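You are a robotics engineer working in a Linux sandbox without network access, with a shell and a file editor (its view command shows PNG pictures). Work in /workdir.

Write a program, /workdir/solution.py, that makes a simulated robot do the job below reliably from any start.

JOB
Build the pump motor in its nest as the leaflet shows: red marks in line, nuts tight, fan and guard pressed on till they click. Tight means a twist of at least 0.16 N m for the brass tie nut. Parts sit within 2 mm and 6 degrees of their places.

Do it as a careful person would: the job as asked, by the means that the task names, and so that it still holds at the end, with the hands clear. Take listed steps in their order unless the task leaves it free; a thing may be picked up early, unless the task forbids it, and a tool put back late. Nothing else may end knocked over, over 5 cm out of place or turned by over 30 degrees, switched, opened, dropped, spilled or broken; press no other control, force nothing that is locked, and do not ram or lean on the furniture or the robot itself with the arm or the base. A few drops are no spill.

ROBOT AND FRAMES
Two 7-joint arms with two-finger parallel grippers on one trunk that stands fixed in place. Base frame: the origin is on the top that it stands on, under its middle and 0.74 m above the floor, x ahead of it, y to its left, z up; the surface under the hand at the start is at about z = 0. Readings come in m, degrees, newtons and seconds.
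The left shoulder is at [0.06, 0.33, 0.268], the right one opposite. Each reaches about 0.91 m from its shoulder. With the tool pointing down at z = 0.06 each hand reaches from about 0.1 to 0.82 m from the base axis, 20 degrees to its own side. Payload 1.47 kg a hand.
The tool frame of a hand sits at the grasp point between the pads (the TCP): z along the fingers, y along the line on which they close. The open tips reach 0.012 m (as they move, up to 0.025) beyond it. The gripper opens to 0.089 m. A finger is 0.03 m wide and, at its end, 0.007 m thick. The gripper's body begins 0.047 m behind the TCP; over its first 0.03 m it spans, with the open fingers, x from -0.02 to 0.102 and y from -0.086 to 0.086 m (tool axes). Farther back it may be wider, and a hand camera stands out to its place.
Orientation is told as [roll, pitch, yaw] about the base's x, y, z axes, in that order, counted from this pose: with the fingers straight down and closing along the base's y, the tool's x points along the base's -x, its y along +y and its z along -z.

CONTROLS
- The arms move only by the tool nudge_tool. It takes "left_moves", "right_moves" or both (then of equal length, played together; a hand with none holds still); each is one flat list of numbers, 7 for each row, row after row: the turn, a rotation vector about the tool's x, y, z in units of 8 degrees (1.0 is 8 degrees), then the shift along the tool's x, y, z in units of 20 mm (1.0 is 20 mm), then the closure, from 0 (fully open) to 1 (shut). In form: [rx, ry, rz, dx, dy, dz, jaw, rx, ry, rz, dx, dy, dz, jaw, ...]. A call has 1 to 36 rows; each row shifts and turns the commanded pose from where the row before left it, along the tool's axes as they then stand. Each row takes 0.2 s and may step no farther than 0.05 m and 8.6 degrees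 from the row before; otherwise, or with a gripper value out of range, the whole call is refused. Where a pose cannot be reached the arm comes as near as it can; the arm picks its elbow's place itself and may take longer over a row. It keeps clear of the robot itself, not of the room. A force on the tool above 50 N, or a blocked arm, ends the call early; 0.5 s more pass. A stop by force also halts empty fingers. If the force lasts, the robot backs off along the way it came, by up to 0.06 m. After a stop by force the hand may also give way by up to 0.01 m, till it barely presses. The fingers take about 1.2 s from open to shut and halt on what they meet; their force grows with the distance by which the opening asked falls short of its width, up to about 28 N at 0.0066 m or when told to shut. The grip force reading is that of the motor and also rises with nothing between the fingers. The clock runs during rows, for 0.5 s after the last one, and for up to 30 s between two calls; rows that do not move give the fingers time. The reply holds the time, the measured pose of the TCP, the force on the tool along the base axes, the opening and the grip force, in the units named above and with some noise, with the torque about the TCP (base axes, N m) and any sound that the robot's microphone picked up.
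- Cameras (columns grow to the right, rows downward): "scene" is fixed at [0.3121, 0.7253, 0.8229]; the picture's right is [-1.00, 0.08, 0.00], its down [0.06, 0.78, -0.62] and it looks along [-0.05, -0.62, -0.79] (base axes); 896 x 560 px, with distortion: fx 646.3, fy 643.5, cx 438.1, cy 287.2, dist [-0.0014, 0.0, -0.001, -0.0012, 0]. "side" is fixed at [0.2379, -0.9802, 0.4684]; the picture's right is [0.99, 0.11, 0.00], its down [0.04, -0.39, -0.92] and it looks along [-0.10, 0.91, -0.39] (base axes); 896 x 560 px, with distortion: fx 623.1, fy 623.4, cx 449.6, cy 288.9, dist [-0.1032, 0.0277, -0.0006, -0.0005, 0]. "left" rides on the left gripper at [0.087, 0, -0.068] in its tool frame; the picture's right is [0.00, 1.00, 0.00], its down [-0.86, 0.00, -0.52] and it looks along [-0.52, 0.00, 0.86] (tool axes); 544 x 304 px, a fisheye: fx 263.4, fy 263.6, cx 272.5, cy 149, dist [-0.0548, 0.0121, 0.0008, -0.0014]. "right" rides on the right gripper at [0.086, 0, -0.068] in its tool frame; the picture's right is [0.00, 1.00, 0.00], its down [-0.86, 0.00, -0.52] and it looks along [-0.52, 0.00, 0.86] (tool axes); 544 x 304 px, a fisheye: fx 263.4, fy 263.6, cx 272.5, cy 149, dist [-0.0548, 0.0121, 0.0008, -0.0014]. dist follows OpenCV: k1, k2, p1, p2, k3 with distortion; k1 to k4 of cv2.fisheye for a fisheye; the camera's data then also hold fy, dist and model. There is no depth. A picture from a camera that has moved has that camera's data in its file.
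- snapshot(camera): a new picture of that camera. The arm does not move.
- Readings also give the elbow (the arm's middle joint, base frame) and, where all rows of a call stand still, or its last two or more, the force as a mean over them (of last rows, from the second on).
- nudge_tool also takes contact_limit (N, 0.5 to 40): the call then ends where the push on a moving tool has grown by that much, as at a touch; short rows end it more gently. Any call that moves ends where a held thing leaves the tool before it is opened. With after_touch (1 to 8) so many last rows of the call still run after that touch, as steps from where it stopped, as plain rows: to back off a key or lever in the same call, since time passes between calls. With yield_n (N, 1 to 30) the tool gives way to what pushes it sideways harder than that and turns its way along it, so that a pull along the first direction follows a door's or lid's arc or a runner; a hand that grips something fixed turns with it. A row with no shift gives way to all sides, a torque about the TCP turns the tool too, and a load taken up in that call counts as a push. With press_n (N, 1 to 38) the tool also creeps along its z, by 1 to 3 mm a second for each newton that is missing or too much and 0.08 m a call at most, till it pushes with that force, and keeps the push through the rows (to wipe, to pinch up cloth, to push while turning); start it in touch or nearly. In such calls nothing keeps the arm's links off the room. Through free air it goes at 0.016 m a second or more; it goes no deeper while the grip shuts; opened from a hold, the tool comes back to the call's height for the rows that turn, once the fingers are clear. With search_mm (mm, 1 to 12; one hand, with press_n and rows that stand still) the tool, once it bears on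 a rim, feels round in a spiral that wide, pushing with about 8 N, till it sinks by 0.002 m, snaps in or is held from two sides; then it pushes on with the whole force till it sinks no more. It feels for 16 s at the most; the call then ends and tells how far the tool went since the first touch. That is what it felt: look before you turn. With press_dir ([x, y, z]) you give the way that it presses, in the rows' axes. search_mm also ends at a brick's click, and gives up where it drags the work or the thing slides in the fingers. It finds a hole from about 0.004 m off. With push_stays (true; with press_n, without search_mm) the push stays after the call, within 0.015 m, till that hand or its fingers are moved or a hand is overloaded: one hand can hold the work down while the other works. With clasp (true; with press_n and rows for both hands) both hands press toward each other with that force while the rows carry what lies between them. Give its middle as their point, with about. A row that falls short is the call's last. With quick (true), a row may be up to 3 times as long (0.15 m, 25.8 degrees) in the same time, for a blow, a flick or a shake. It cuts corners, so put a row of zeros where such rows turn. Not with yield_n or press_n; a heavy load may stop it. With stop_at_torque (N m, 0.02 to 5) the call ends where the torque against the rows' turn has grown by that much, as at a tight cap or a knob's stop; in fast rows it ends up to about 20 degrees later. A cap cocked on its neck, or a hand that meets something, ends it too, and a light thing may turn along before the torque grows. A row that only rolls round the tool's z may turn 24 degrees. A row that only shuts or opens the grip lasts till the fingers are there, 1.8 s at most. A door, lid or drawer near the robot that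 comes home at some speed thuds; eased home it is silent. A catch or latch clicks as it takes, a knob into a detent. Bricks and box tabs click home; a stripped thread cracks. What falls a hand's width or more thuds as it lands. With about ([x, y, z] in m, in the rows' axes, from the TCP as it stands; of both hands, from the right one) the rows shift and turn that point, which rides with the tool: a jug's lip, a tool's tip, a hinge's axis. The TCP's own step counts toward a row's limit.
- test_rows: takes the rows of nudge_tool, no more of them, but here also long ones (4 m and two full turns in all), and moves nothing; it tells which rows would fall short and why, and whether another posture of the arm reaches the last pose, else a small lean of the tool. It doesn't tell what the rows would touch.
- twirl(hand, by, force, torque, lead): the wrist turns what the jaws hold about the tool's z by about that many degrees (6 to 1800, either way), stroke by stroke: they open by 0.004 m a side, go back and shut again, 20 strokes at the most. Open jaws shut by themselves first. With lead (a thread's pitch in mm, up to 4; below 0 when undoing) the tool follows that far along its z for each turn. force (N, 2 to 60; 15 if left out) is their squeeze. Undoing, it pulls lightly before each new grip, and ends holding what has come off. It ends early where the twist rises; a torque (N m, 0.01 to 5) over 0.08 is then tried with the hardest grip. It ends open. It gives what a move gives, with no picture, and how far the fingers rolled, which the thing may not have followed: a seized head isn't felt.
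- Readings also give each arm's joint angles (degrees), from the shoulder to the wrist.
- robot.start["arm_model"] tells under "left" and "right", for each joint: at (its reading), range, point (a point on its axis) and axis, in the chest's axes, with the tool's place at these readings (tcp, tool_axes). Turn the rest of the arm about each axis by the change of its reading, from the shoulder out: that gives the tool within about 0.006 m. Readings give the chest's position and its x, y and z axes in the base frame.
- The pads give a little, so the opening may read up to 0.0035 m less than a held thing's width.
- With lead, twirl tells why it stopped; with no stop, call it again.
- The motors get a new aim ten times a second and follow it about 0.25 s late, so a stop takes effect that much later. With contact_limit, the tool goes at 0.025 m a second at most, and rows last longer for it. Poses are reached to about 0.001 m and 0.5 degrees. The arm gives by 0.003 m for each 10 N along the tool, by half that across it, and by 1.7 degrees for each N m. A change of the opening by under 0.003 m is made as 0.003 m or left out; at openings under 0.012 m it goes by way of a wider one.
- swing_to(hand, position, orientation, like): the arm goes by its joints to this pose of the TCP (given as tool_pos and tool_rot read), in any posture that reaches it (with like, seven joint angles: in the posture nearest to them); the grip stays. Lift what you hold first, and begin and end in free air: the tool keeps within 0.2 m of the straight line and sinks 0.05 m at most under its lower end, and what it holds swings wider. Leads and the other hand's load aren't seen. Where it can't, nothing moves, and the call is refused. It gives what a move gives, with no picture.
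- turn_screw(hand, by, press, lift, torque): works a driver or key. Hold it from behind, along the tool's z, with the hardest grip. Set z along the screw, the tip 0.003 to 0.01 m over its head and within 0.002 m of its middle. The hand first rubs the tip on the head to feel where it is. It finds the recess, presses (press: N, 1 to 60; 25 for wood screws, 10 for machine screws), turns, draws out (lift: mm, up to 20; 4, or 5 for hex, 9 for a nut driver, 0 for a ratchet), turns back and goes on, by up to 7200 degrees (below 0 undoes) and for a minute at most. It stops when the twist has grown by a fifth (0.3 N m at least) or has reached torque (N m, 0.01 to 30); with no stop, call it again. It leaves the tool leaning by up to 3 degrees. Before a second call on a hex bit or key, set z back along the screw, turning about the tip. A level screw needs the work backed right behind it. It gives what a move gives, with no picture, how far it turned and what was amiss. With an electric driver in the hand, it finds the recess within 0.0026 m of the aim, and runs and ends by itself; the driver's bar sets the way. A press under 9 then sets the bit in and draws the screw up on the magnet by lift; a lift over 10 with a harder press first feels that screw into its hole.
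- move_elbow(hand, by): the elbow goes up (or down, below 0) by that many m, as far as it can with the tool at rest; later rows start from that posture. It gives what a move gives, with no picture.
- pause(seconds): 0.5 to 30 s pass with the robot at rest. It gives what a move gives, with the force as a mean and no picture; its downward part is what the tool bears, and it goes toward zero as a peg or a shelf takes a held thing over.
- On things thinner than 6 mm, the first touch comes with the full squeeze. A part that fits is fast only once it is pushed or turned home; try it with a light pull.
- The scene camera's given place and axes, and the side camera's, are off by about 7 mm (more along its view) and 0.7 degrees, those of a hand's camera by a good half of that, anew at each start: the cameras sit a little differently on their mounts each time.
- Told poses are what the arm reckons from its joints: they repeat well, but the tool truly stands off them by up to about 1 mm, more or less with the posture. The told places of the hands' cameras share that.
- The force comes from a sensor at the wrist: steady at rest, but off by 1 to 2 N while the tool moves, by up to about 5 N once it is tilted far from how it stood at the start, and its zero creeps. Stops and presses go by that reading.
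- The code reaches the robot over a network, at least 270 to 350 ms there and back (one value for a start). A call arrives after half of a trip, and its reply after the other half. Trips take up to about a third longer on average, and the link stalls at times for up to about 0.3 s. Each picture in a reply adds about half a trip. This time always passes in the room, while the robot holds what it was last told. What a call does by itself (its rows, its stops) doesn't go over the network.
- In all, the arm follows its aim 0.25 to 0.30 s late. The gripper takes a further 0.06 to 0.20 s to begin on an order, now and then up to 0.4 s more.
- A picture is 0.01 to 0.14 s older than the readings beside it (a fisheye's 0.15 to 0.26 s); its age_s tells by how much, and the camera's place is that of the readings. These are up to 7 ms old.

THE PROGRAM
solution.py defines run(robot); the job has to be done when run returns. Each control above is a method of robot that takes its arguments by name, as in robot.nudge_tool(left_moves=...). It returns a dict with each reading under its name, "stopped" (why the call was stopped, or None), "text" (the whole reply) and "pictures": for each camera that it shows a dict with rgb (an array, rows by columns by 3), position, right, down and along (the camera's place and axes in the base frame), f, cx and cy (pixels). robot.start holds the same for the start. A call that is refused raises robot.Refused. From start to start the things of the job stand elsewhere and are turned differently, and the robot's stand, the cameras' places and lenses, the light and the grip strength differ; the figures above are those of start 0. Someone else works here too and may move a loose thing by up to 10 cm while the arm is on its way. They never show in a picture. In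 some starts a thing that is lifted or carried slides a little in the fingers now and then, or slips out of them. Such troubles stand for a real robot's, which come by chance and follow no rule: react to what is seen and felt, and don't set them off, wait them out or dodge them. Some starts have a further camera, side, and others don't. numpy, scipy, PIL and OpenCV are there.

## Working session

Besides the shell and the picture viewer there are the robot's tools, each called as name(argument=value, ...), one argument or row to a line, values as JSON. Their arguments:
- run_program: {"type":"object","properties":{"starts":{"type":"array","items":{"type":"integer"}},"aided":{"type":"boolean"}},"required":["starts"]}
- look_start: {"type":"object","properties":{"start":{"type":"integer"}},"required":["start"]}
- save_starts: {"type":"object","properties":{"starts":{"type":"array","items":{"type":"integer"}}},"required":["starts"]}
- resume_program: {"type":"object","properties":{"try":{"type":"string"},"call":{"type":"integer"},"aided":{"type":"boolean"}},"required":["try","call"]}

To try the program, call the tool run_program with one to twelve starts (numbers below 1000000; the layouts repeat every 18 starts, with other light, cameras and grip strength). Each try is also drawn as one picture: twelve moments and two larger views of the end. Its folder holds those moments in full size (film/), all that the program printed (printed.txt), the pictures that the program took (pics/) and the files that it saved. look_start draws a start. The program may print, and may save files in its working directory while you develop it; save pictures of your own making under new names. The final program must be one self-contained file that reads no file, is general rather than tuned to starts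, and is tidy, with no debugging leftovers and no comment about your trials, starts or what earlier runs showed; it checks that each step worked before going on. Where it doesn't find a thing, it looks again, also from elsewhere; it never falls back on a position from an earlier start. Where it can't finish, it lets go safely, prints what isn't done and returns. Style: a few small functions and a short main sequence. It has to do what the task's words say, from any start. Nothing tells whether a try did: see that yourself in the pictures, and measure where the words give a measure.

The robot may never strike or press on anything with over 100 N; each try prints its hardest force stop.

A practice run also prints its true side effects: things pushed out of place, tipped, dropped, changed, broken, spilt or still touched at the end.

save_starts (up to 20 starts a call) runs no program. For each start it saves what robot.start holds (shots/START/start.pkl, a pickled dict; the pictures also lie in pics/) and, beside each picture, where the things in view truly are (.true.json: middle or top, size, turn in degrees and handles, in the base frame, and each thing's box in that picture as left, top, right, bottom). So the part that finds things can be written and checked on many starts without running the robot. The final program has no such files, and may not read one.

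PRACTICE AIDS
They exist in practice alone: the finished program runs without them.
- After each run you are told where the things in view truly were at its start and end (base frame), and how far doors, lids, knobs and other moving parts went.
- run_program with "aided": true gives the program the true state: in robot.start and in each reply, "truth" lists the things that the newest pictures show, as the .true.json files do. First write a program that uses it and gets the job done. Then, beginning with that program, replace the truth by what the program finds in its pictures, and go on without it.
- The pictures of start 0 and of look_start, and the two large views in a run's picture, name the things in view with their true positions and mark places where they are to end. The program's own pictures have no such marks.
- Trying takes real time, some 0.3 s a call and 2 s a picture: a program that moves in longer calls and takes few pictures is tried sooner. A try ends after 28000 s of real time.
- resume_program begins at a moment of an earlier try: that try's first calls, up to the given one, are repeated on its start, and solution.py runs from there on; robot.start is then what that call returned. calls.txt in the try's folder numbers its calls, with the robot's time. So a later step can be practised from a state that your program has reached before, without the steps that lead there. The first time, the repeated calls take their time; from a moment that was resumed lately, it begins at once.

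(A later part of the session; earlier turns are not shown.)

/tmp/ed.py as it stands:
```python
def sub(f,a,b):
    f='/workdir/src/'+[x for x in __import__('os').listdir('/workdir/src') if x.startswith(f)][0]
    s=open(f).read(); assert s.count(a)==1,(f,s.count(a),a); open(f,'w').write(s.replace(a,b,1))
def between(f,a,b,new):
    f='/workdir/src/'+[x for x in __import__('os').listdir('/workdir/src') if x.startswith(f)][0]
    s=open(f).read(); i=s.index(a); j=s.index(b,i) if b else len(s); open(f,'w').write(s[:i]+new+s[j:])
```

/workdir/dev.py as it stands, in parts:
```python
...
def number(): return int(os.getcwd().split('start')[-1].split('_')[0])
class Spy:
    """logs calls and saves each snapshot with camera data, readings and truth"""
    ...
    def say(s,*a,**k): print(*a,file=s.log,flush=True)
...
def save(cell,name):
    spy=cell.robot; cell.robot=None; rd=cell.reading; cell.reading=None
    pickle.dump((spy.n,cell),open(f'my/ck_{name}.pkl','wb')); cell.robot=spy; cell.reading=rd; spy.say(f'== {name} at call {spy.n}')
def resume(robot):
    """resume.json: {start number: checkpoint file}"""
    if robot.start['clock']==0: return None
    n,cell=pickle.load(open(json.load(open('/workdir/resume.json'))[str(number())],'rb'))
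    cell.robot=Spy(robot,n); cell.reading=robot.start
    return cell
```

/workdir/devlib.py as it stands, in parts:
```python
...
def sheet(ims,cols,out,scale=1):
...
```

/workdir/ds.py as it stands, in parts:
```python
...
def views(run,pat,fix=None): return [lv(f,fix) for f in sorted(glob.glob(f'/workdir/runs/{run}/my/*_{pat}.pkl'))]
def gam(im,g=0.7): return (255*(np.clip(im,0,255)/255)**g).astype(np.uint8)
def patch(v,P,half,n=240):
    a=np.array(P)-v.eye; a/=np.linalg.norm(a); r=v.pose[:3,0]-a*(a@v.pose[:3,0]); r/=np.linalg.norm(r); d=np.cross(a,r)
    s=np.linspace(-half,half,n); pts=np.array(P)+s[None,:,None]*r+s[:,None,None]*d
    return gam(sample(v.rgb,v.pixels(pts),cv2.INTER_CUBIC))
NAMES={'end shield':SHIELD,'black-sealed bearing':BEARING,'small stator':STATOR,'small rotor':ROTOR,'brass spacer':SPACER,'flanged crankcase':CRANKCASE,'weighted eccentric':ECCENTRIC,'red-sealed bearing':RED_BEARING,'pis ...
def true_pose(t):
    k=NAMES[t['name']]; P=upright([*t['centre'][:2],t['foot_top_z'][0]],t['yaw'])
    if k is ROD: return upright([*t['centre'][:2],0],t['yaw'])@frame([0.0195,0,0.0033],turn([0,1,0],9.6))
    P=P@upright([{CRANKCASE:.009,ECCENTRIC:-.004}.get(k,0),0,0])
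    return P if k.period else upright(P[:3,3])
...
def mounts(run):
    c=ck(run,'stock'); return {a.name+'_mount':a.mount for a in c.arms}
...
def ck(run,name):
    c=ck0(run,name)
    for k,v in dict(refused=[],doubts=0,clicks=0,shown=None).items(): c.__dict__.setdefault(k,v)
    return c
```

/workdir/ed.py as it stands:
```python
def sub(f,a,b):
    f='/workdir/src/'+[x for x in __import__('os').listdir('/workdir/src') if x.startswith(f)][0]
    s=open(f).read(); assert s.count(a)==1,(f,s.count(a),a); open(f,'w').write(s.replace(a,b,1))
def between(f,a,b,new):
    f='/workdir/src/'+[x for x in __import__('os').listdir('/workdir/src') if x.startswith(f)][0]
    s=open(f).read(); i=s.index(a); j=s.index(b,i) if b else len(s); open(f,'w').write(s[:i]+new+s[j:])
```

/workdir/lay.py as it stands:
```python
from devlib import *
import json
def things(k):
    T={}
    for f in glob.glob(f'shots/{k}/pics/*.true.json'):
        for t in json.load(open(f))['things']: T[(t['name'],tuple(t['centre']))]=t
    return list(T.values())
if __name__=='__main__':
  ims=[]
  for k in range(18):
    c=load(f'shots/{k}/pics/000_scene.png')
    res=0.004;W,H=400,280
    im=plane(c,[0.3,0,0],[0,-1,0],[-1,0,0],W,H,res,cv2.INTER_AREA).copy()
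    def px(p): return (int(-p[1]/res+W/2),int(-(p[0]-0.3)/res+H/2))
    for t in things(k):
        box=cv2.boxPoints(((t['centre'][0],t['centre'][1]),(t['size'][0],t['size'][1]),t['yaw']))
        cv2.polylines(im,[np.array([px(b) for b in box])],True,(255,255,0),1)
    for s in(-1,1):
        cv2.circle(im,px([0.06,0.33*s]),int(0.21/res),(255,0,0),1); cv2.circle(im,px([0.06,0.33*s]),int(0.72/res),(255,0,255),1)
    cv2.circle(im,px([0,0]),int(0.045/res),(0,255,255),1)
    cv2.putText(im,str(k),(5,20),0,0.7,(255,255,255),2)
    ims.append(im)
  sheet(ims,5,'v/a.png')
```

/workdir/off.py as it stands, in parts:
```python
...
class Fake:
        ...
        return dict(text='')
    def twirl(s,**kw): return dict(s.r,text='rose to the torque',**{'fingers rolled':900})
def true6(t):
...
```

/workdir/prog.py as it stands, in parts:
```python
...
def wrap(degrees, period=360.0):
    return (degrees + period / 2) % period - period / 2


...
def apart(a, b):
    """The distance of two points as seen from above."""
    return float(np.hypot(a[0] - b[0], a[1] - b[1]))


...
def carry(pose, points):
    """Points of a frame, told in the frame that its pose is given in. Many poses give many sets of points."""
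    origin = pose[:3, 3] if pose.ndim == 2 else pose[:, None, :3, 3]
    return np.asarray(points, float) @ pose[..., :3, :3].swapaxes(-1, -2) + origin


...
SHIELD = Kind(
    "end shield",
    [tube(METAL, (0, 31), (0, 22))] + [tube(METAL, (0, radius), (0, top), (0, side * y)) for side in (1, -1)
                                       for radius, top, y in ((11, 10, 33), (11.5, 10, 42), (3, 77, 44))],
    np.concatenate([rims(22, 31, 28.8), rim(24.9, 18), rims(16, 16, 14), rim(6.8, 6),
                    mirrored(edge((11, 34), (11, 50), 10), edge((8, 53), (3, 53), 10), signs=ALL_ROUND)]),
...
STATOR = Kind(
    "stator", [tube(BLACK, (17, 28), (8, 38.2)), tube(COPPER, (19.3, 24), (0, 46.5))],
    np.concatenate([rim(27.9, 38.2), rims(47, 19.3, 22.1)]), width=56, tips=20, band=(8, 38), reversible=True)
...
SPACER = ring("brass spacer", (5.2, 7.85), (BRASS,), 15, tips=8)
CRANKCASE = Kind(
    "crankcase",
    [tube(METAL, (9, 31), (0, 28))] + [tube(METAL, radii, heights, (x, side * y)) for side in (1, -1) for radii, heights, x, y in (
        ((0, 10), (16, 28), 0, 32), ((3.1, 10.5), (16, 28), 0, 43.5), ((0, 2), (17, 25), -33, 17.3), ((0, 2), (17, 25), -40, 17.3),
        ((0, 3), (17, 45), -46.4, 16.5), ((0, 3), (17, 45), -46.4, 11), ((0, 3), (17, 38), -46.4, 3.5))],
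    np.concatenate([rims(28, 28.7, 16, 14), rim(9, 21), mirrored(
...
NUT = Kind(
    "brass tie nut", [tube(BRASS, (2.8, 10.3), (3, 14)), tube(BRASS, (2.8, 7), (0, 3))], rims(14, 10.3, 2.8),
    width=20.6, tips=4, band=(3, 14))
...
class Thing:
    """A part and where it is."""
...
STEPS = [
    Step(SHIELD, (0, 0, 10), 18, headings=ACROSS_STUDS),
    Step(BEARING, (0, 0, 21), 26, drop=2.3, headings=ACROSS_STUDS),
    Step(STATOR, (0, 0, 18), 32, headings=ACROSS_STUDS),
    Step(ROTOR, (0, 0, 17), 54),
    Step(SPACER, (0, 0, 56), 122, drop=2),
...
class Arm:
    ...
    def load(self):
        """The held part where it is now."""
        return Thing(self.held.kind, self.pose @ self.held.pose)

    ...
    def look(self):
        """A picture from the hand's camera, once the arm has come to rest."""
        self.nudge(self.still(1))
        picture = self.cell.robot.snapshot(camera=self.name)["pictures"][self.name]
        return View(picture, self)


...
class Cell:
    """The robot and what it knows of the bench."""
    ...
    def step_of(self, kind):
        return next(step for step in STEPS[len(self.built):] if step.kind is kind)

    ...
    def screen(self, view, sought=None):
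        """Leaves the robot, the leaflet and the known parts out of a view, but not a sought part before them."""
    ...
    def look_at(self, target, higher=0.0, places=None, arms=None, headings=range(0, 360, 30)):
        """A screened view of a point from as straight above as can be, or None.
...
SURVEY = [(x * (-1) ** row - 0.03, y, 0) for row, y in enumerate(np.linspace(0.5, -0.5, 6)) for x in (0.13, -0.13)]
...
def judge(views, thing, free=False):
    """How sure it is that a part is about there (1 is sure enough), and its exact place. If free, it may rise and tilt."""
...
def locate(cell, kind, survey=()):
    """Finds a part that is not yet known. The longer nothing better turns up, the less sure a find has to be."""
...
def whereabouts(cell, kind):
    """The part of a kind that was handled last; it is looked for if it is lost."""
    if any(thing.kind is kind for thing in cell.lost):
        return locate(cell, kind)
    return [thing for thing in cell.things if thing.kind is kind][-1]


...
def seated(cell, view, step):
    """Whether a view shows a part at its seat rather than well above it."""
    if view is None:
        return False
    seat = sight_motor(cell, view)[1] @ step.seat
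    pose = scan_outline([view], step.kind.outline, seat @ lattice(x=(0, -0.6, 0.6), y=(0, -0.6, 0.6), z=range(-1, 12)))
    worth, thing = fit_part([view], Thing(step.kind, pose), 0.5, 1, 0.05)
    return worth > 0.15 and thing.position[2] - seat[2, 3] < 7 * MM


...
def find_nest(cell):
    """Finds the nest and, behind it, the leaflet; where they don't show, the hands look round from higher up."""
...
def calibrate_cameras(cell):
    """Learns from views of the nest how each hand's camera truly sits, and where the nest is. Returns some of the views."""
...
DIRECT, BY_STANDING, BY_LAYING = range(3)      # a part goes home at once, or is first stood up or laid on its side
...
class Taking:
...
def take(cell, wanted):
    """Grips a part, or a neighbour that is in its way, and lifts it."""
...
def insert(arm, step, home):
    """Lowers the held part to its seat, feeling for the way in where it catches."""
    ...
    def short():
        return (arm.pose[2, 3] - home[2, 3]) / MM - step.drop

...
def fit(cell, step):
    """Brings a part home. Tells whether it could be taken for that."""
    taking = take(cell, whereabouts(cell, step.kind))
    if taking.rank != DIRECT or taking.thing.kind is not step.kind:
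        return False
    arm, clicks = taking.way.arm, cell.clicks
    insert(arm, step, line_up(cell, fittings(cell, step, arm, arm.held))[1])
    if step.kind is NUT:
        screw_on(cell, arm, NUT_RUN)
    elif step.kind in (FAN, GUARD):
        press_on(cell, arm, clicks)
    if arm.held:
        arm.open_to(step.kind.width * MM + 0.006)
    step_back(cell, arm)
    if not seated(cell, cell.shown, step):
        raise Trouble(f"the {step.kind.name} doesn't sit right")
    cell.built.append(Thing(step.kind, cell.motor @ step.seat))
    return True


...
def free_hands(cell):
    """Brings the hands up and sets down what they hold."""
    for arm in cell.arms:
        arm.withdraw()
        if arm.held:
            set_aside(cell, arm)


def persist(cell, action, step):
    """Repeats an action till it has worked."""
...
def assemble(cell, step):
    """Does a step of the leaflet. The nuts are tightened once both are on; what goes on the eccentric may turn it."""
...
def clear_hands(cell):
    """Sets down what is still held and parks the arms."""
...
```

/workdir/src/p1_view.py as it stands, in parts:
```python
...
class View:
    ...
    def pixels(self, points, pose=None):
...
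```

```bash
cd /workdir; python - <<'E'
from ed import *
sub('p6','''    if view is None:
        return False
''','')
sub('p8','if not seated(cell, cell.shown, step):','if not (seated(cell, cell.shown, step) or seated(cell, arm.look(), step)):')
E
sh build.sh; cat > probe.py <<'E'
"""short aided trials: parts near the robot's feet, and the inner nut"""
import prog,traceback,wrap,json
from prog import *
from dev import Spy,number
from ds import NAMES,true_pose
from lay import things
def near(t): return min(min(apart(t.centre,(0.06,s)) for s in(.33,-.33))-0.004,apart(t.centre,(0,0))-0.005)<0.101
def fetch(cell,step):
    tk=prog.take(cell,prog.whereabouts(cell,step.kind))
    return tk.rank==DIRECT
def main(robot,nuts=(15,)):
    k=number()%18; ALL=list(STEPS)
    if robot.start['clock']>0:
        n,cell=wrap.U(open(json.load(open('/workdir/resume.json'))[str(number())],'rb')).load(); spy=cell.robot=Spy(robot,n); cell.reading=robot.start
    else: spy=Spy(robot); cell=Cell(spy)
    wrap.patch(spy,cell,('seated',))
    try:
        if robot.start['clock']==0:
            prog.find_nest(cell); survey=prog.calibrate_cameras(cell); spy.tag='survey'
            T=[Thing(NAMES[t['name']],true_pose(t)) for t in things(k) if t['name'] in NAMES and apart(t['centre'],cell.nest[:3,3])<0.75]
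            cell.things=[t for t in T if not near(t)]
            survey+=filter(None,(cell.look_at(spot,0.145) for spot in carry(cell.nest,SURVEY)))
            for t in T:
                if near(t):
                    step=cell.step_of(t.kind); prog.locate(cell,t.kind,survey); wrap.save(cell,'f'+wrap.short(t.kind)); prog.persist(cell,fetch,step); prog.free_hands(cell)
        if k in nuts:
            STEPS[:]=[s for s in ALL if s.kind in (SHIELD,STATOR,CRANKCASE,NUT)]+ALL[3:4]
            for step in STEPS[len(cell.built):-1]: prog.assemble(cell,step)
        prog.print('done')
    except (Trouble,Mishap,robot.Refused) as t: prog.print('STOPPED',t,len(cell.built))
    except Exception: spy.say(traceback.format_exc()); raise
    prog.clear_hands(cell)
E
time OMP_NUM_THREADS=1 python off.py 2>&1 | cut -c1-260
```

```text
0 8s {'swing': 116, 'nudge': 253} || bad2 | shi:l bea:l sta:l rot:l spa:l*1/-20s40 spa:l cra:r nut:l nut:l*1/-25b21s120 nut:l TROUBLE the brass tie nut can't be handled
1 9s {'swing': 92, 'nudge': 244} |X| bad3 | shi:r bea:r sta:r rot:r*1/-15s40 rot:r spa:rs40 cra:rs40 nut:r nut:r TROUBLE the brass tie nut can't be handled
2 9s {'swing': 108, 'nudge': 268} || bad8 bea:l*1/-20s40 cra:l | shi:l bea:l sta:l rot:l*1/0 rot:l spa:l cra:l nut:l nut:l TROUBLE the brass tie nut can't be handled
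3 8s {'swing': 107, 'nudge': 241} X|| bad8 | shi:l bea:l sta:l rot:l spa:l cra:r nut:l nut:l*1/-20s40 nut:l TROUBLE the brass tie nut can't be handled
4 10s {'swing': 149, 'nudge': 255} || bad8 ecc:l*1/-4 | shi:l bea:l sta:rs40 rot:l spa:l*1/-15s40 spa:l cra:r nut:r nut:r TROUBLE the brass tie nut can't be handled
5 10s {'swing': 115, 'nudge': 303} || bad8 bea:l*1/-10 | shi:l bea:l sta:l rot:l spa:l cra:l nut:l nut:ls40 TROUBLE the brass tie nut can't be handled
6 5s {'swing': 113, 'nudge': 240} || bad0 | shi:r bea:r sta:r rot:r spa:l cra:l*1/-5b4s40 cra:l nut:r nut:r TROUBLE the brass tie nut can't be handled
7 10s {'swing': 133, 'nudge': 253} || bad7 ecc:r*1/-36 | shi:l bea:l sta:l rot:r*1/-5b4 rot:r spa:l cra:r nut:ls40 nut:r TROUBLE the brass tie nut can't be handled
8 8s {'swing': 112, 'nudge': 254} || bad5 | shi:r*1/-5s40 shi:r bea:r sta:r rot:l spa:l cra:r nut:r nut:r*1/-15s40 nut:r TROUBLE the brass tie nut can't be handled
9 7s {'swing': 117, 'nudge': 240} |X| bad0 | shi:r bea:r*1/-20b31s40 bea:r sta:l rot:l spa:l cra:l nut:r nut:r TROUBLE the brass tie nut can't be handled
10 11s {'swing': 122, 'nudge': 237} || bad0 | shi:r bea:r sta:l rot:l spa:r*1/-15 spa:r cra:r nut:r nut:r TROUBLE the brass tie nut can't be handled
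11 9s {'swing': 136, 'nudge': 336} X|XX| bad82 | shi:l*1/-5 shi:l bea:r sta:l rot:l spa:l*1/-20 spa:l cra:l nut:l nut:l*1/-20s40 nut:l TROUBLE the brass tie nut can't be handled
12 7s {'swing': 112, 'nudge': 255} |X| bad11 | shi:l bea:l sta:l*1/-15s40 sta:l rot:l spa:l cra:r*1/-5s40 cra:r nut:rs80 nut:r TROUBLE the brass tie nut can't be handled
13 8s {'swing': 118, 'nudge': 257} || bad7 nut:r*1/-20b17s40 | shi:l bea:l sta:l rot:l spa:l*1/-20s40 spa:l cra:l nut:l nut:l TROUBLE the brass tie nut can't be handled
14 9s {'swing': 127, 'nudge': 270} X|X| bad16 | shi:l*1/-10s40 shi:l bea:l*1/-35b29 bea:l sta:l*1/-10 sta:l rot:l spa:l cra:l nut:rs40 nut:r TROUBLE the brass tie nut can't be handled
15 10s {'swing': 112, 'nudge': 269} XX|X| bad36 ecc:r*1/-20s40 | shi:r bea:r sta:r rot:r spa:r cra:r nut:r nut:r*1/-15s40 nut:r TROUBLE the brass tie nut can't be handled
16 17s {'swing': 155, 'nudge': 279} || bad5 ecc:l*1/0 | shi:r bea:r sta:r*1/10b24s40 sta:r rot:r*1/10 rot:r spa:l*1/20b48s40 spa:l cra:r nut:r nut:r TROUBLE the brass tie nut can't be handled
17 7s {'swing': 122, 'nudge': 265} || bad0 | shi:r*1/-10b24 shi:r bea:r sta:r rot:r spa:r cra:l*1/-5s40 cra:l nut:l*1/-10b9s40 nut:l nut:l TROUBLE the brass tie nut can't be handled
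real	1m24.537s
user	2m38.801s
sys	0m0.897s
```

```bash
cd /workdir; sed -i "s/text='rose to the torque'/text='stopped: rose to the torque'/" off.py; sed -i 's/^VERIFY=.*/VERIFY=(81,)/' wrap.py; cat > solution.py <<'E'
import sys; sys.path.insert(0,'/workdir')
import probe,prog
def run(robot):
    if probe.number()==81: prog.FOLDED_ELBOW=0
    probe.main(robot,nuts=(15,9))
E
python - <<'E'
import sys; sys.path.insert(0,'/workdir')
from ds import *
import probe
N=pickle.load(open('nests.pkl','rb'))
for k in range(18): print(k,[t['name'][-8:] for t in things(k) if t['name'] in NAMES and probe.near(Thing(NAMES[t['name']],true_pose(t)))],end='; ')
# mask check
run='019_start87'; cell=ck(run,'s7'); V=views(run,'takenut',mounts(run)); print(len(V))
import time
ims=[]
for run,tag,ckn,idx in (('019_start87','takenut','s7',(2,3)),('019_start82','takespace','s4',(2,3)),('019_start72','takenut','s7',(2,3))):
    cell=ck(run,ckn); V=views(run,tag,mounts(run))
    for i in idx:
        v=V[i]; cell.reading=pickle.load(open(v.file,'rb'))['read']; v.arm=cell.arms[v.hand=='right']; kind=NUT if 'nut' in tag else SPACER
        t=min((t for t in cell.things if t.kind is kind),key=lambda t:apart(t.centre,v.tool[:3,3])); t0=time.time(); cell.screen(v,t); print(round(time.time()-t0,2),judge([v],t)[0])
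        ims.append(gam(v.rgb*(0.45+0.55*v.usable[...,None])))
sheet(ims,2,'v/a.png')
E
```

```text
0 [' tie nut']; 1 []; 2 []; 3 [' tie nut']; 4 ['s spacer']; 5 []; 6 []; 7 ['ll rotor', 'e collar']; 8 []; 9 []; 10 ['s spacer']; 11 [' tie nut']; 12 []; 13 [' bearing']; 14 [' bearing']; 15 [' tie nut']; 16 ['s spacer']; 17 []; 19
0.05 1.4246283248885703
0.05 0.0
0.05 1.5841965568733802
0.04 1.3450119253380286Traceback (most recent call last):
  File "<stdin>", line 11, in <module>
  File "/workdir/ds.py", line 44, in ck
    c=ck0(run,name)
  File "/workdir/ds.py", line 33, in ck0
    return wrap.U(open(f'/workdir/runs/{run}/my/ck_{name}.pkl','rb')).load()[1]
                  ~~~~^^^^^^^^^^^^^^^^^^^^^^^^^^^^^^^^^^^^^^^^^^^^^^
FileNotFoundError: [Errno 2] No such file or directory: '/workdir/runs/019_start72/my/ck_s7.pkl'
```

View /workdir/v/a.png

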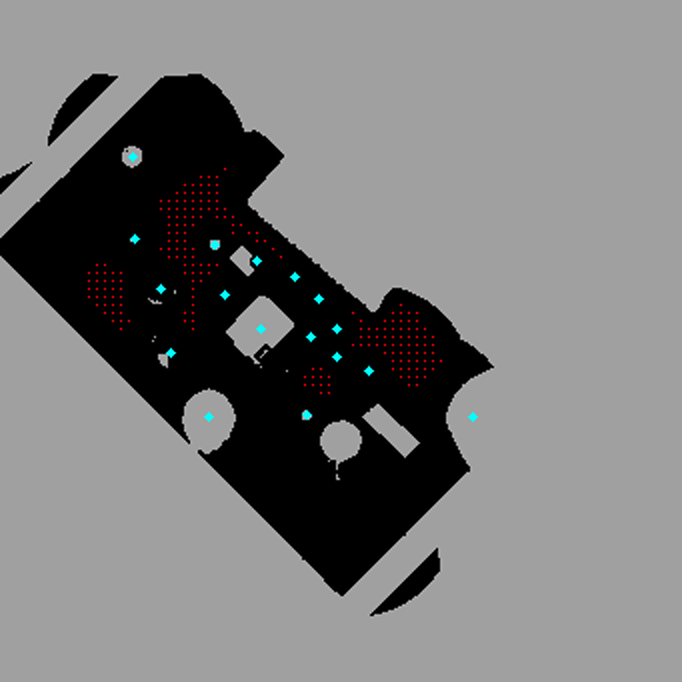

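```bash
cd /workdir; python - <<'E'
import sys; sys.path.insert(0,'/workdir')
from ds import *
import time
ims=[]
for run,tag,ckn,idx in (('019_start87','takenut','s7',(2,3)),('019_start82','takespace','s4',(2,3)),('019_start72','takenut','s6',(2,3))):
    cell=ck(run,ckn); V=views(run,tag,mounts(run))
    for i in idx:
        v=V[i]; cell.reading=pickle.load(open(v.file,'rb'))['read']; v.arm=cell.arms[v.hand=='right']; kind=NUT if 'nut' in tag else SPACER
        t=min((t for t in cell.things if t.kind is kind),key=lambda t:apart(t.centre,v.tool[:3,3])); t0=time.time(); cell.screen(v,t); print(round(time.time()-t0,2),judge([v],t)[0])
        im=gam(v.rgb*(0.45+0.55*v.usable[...,None])); cv2.circle(im,v.pixels(t.centre).astype(int),20,(255,255,0),1); ims.append(im)
sheet(ims,2,'v/a.png')
E
```

```text
0.05 1.4246283248885703
0.05 0.0
0.04 1.5841965568733802
0.04 1.3450119253380286
0.04 1.81139940268649
0.04 1.8326800313251557
```

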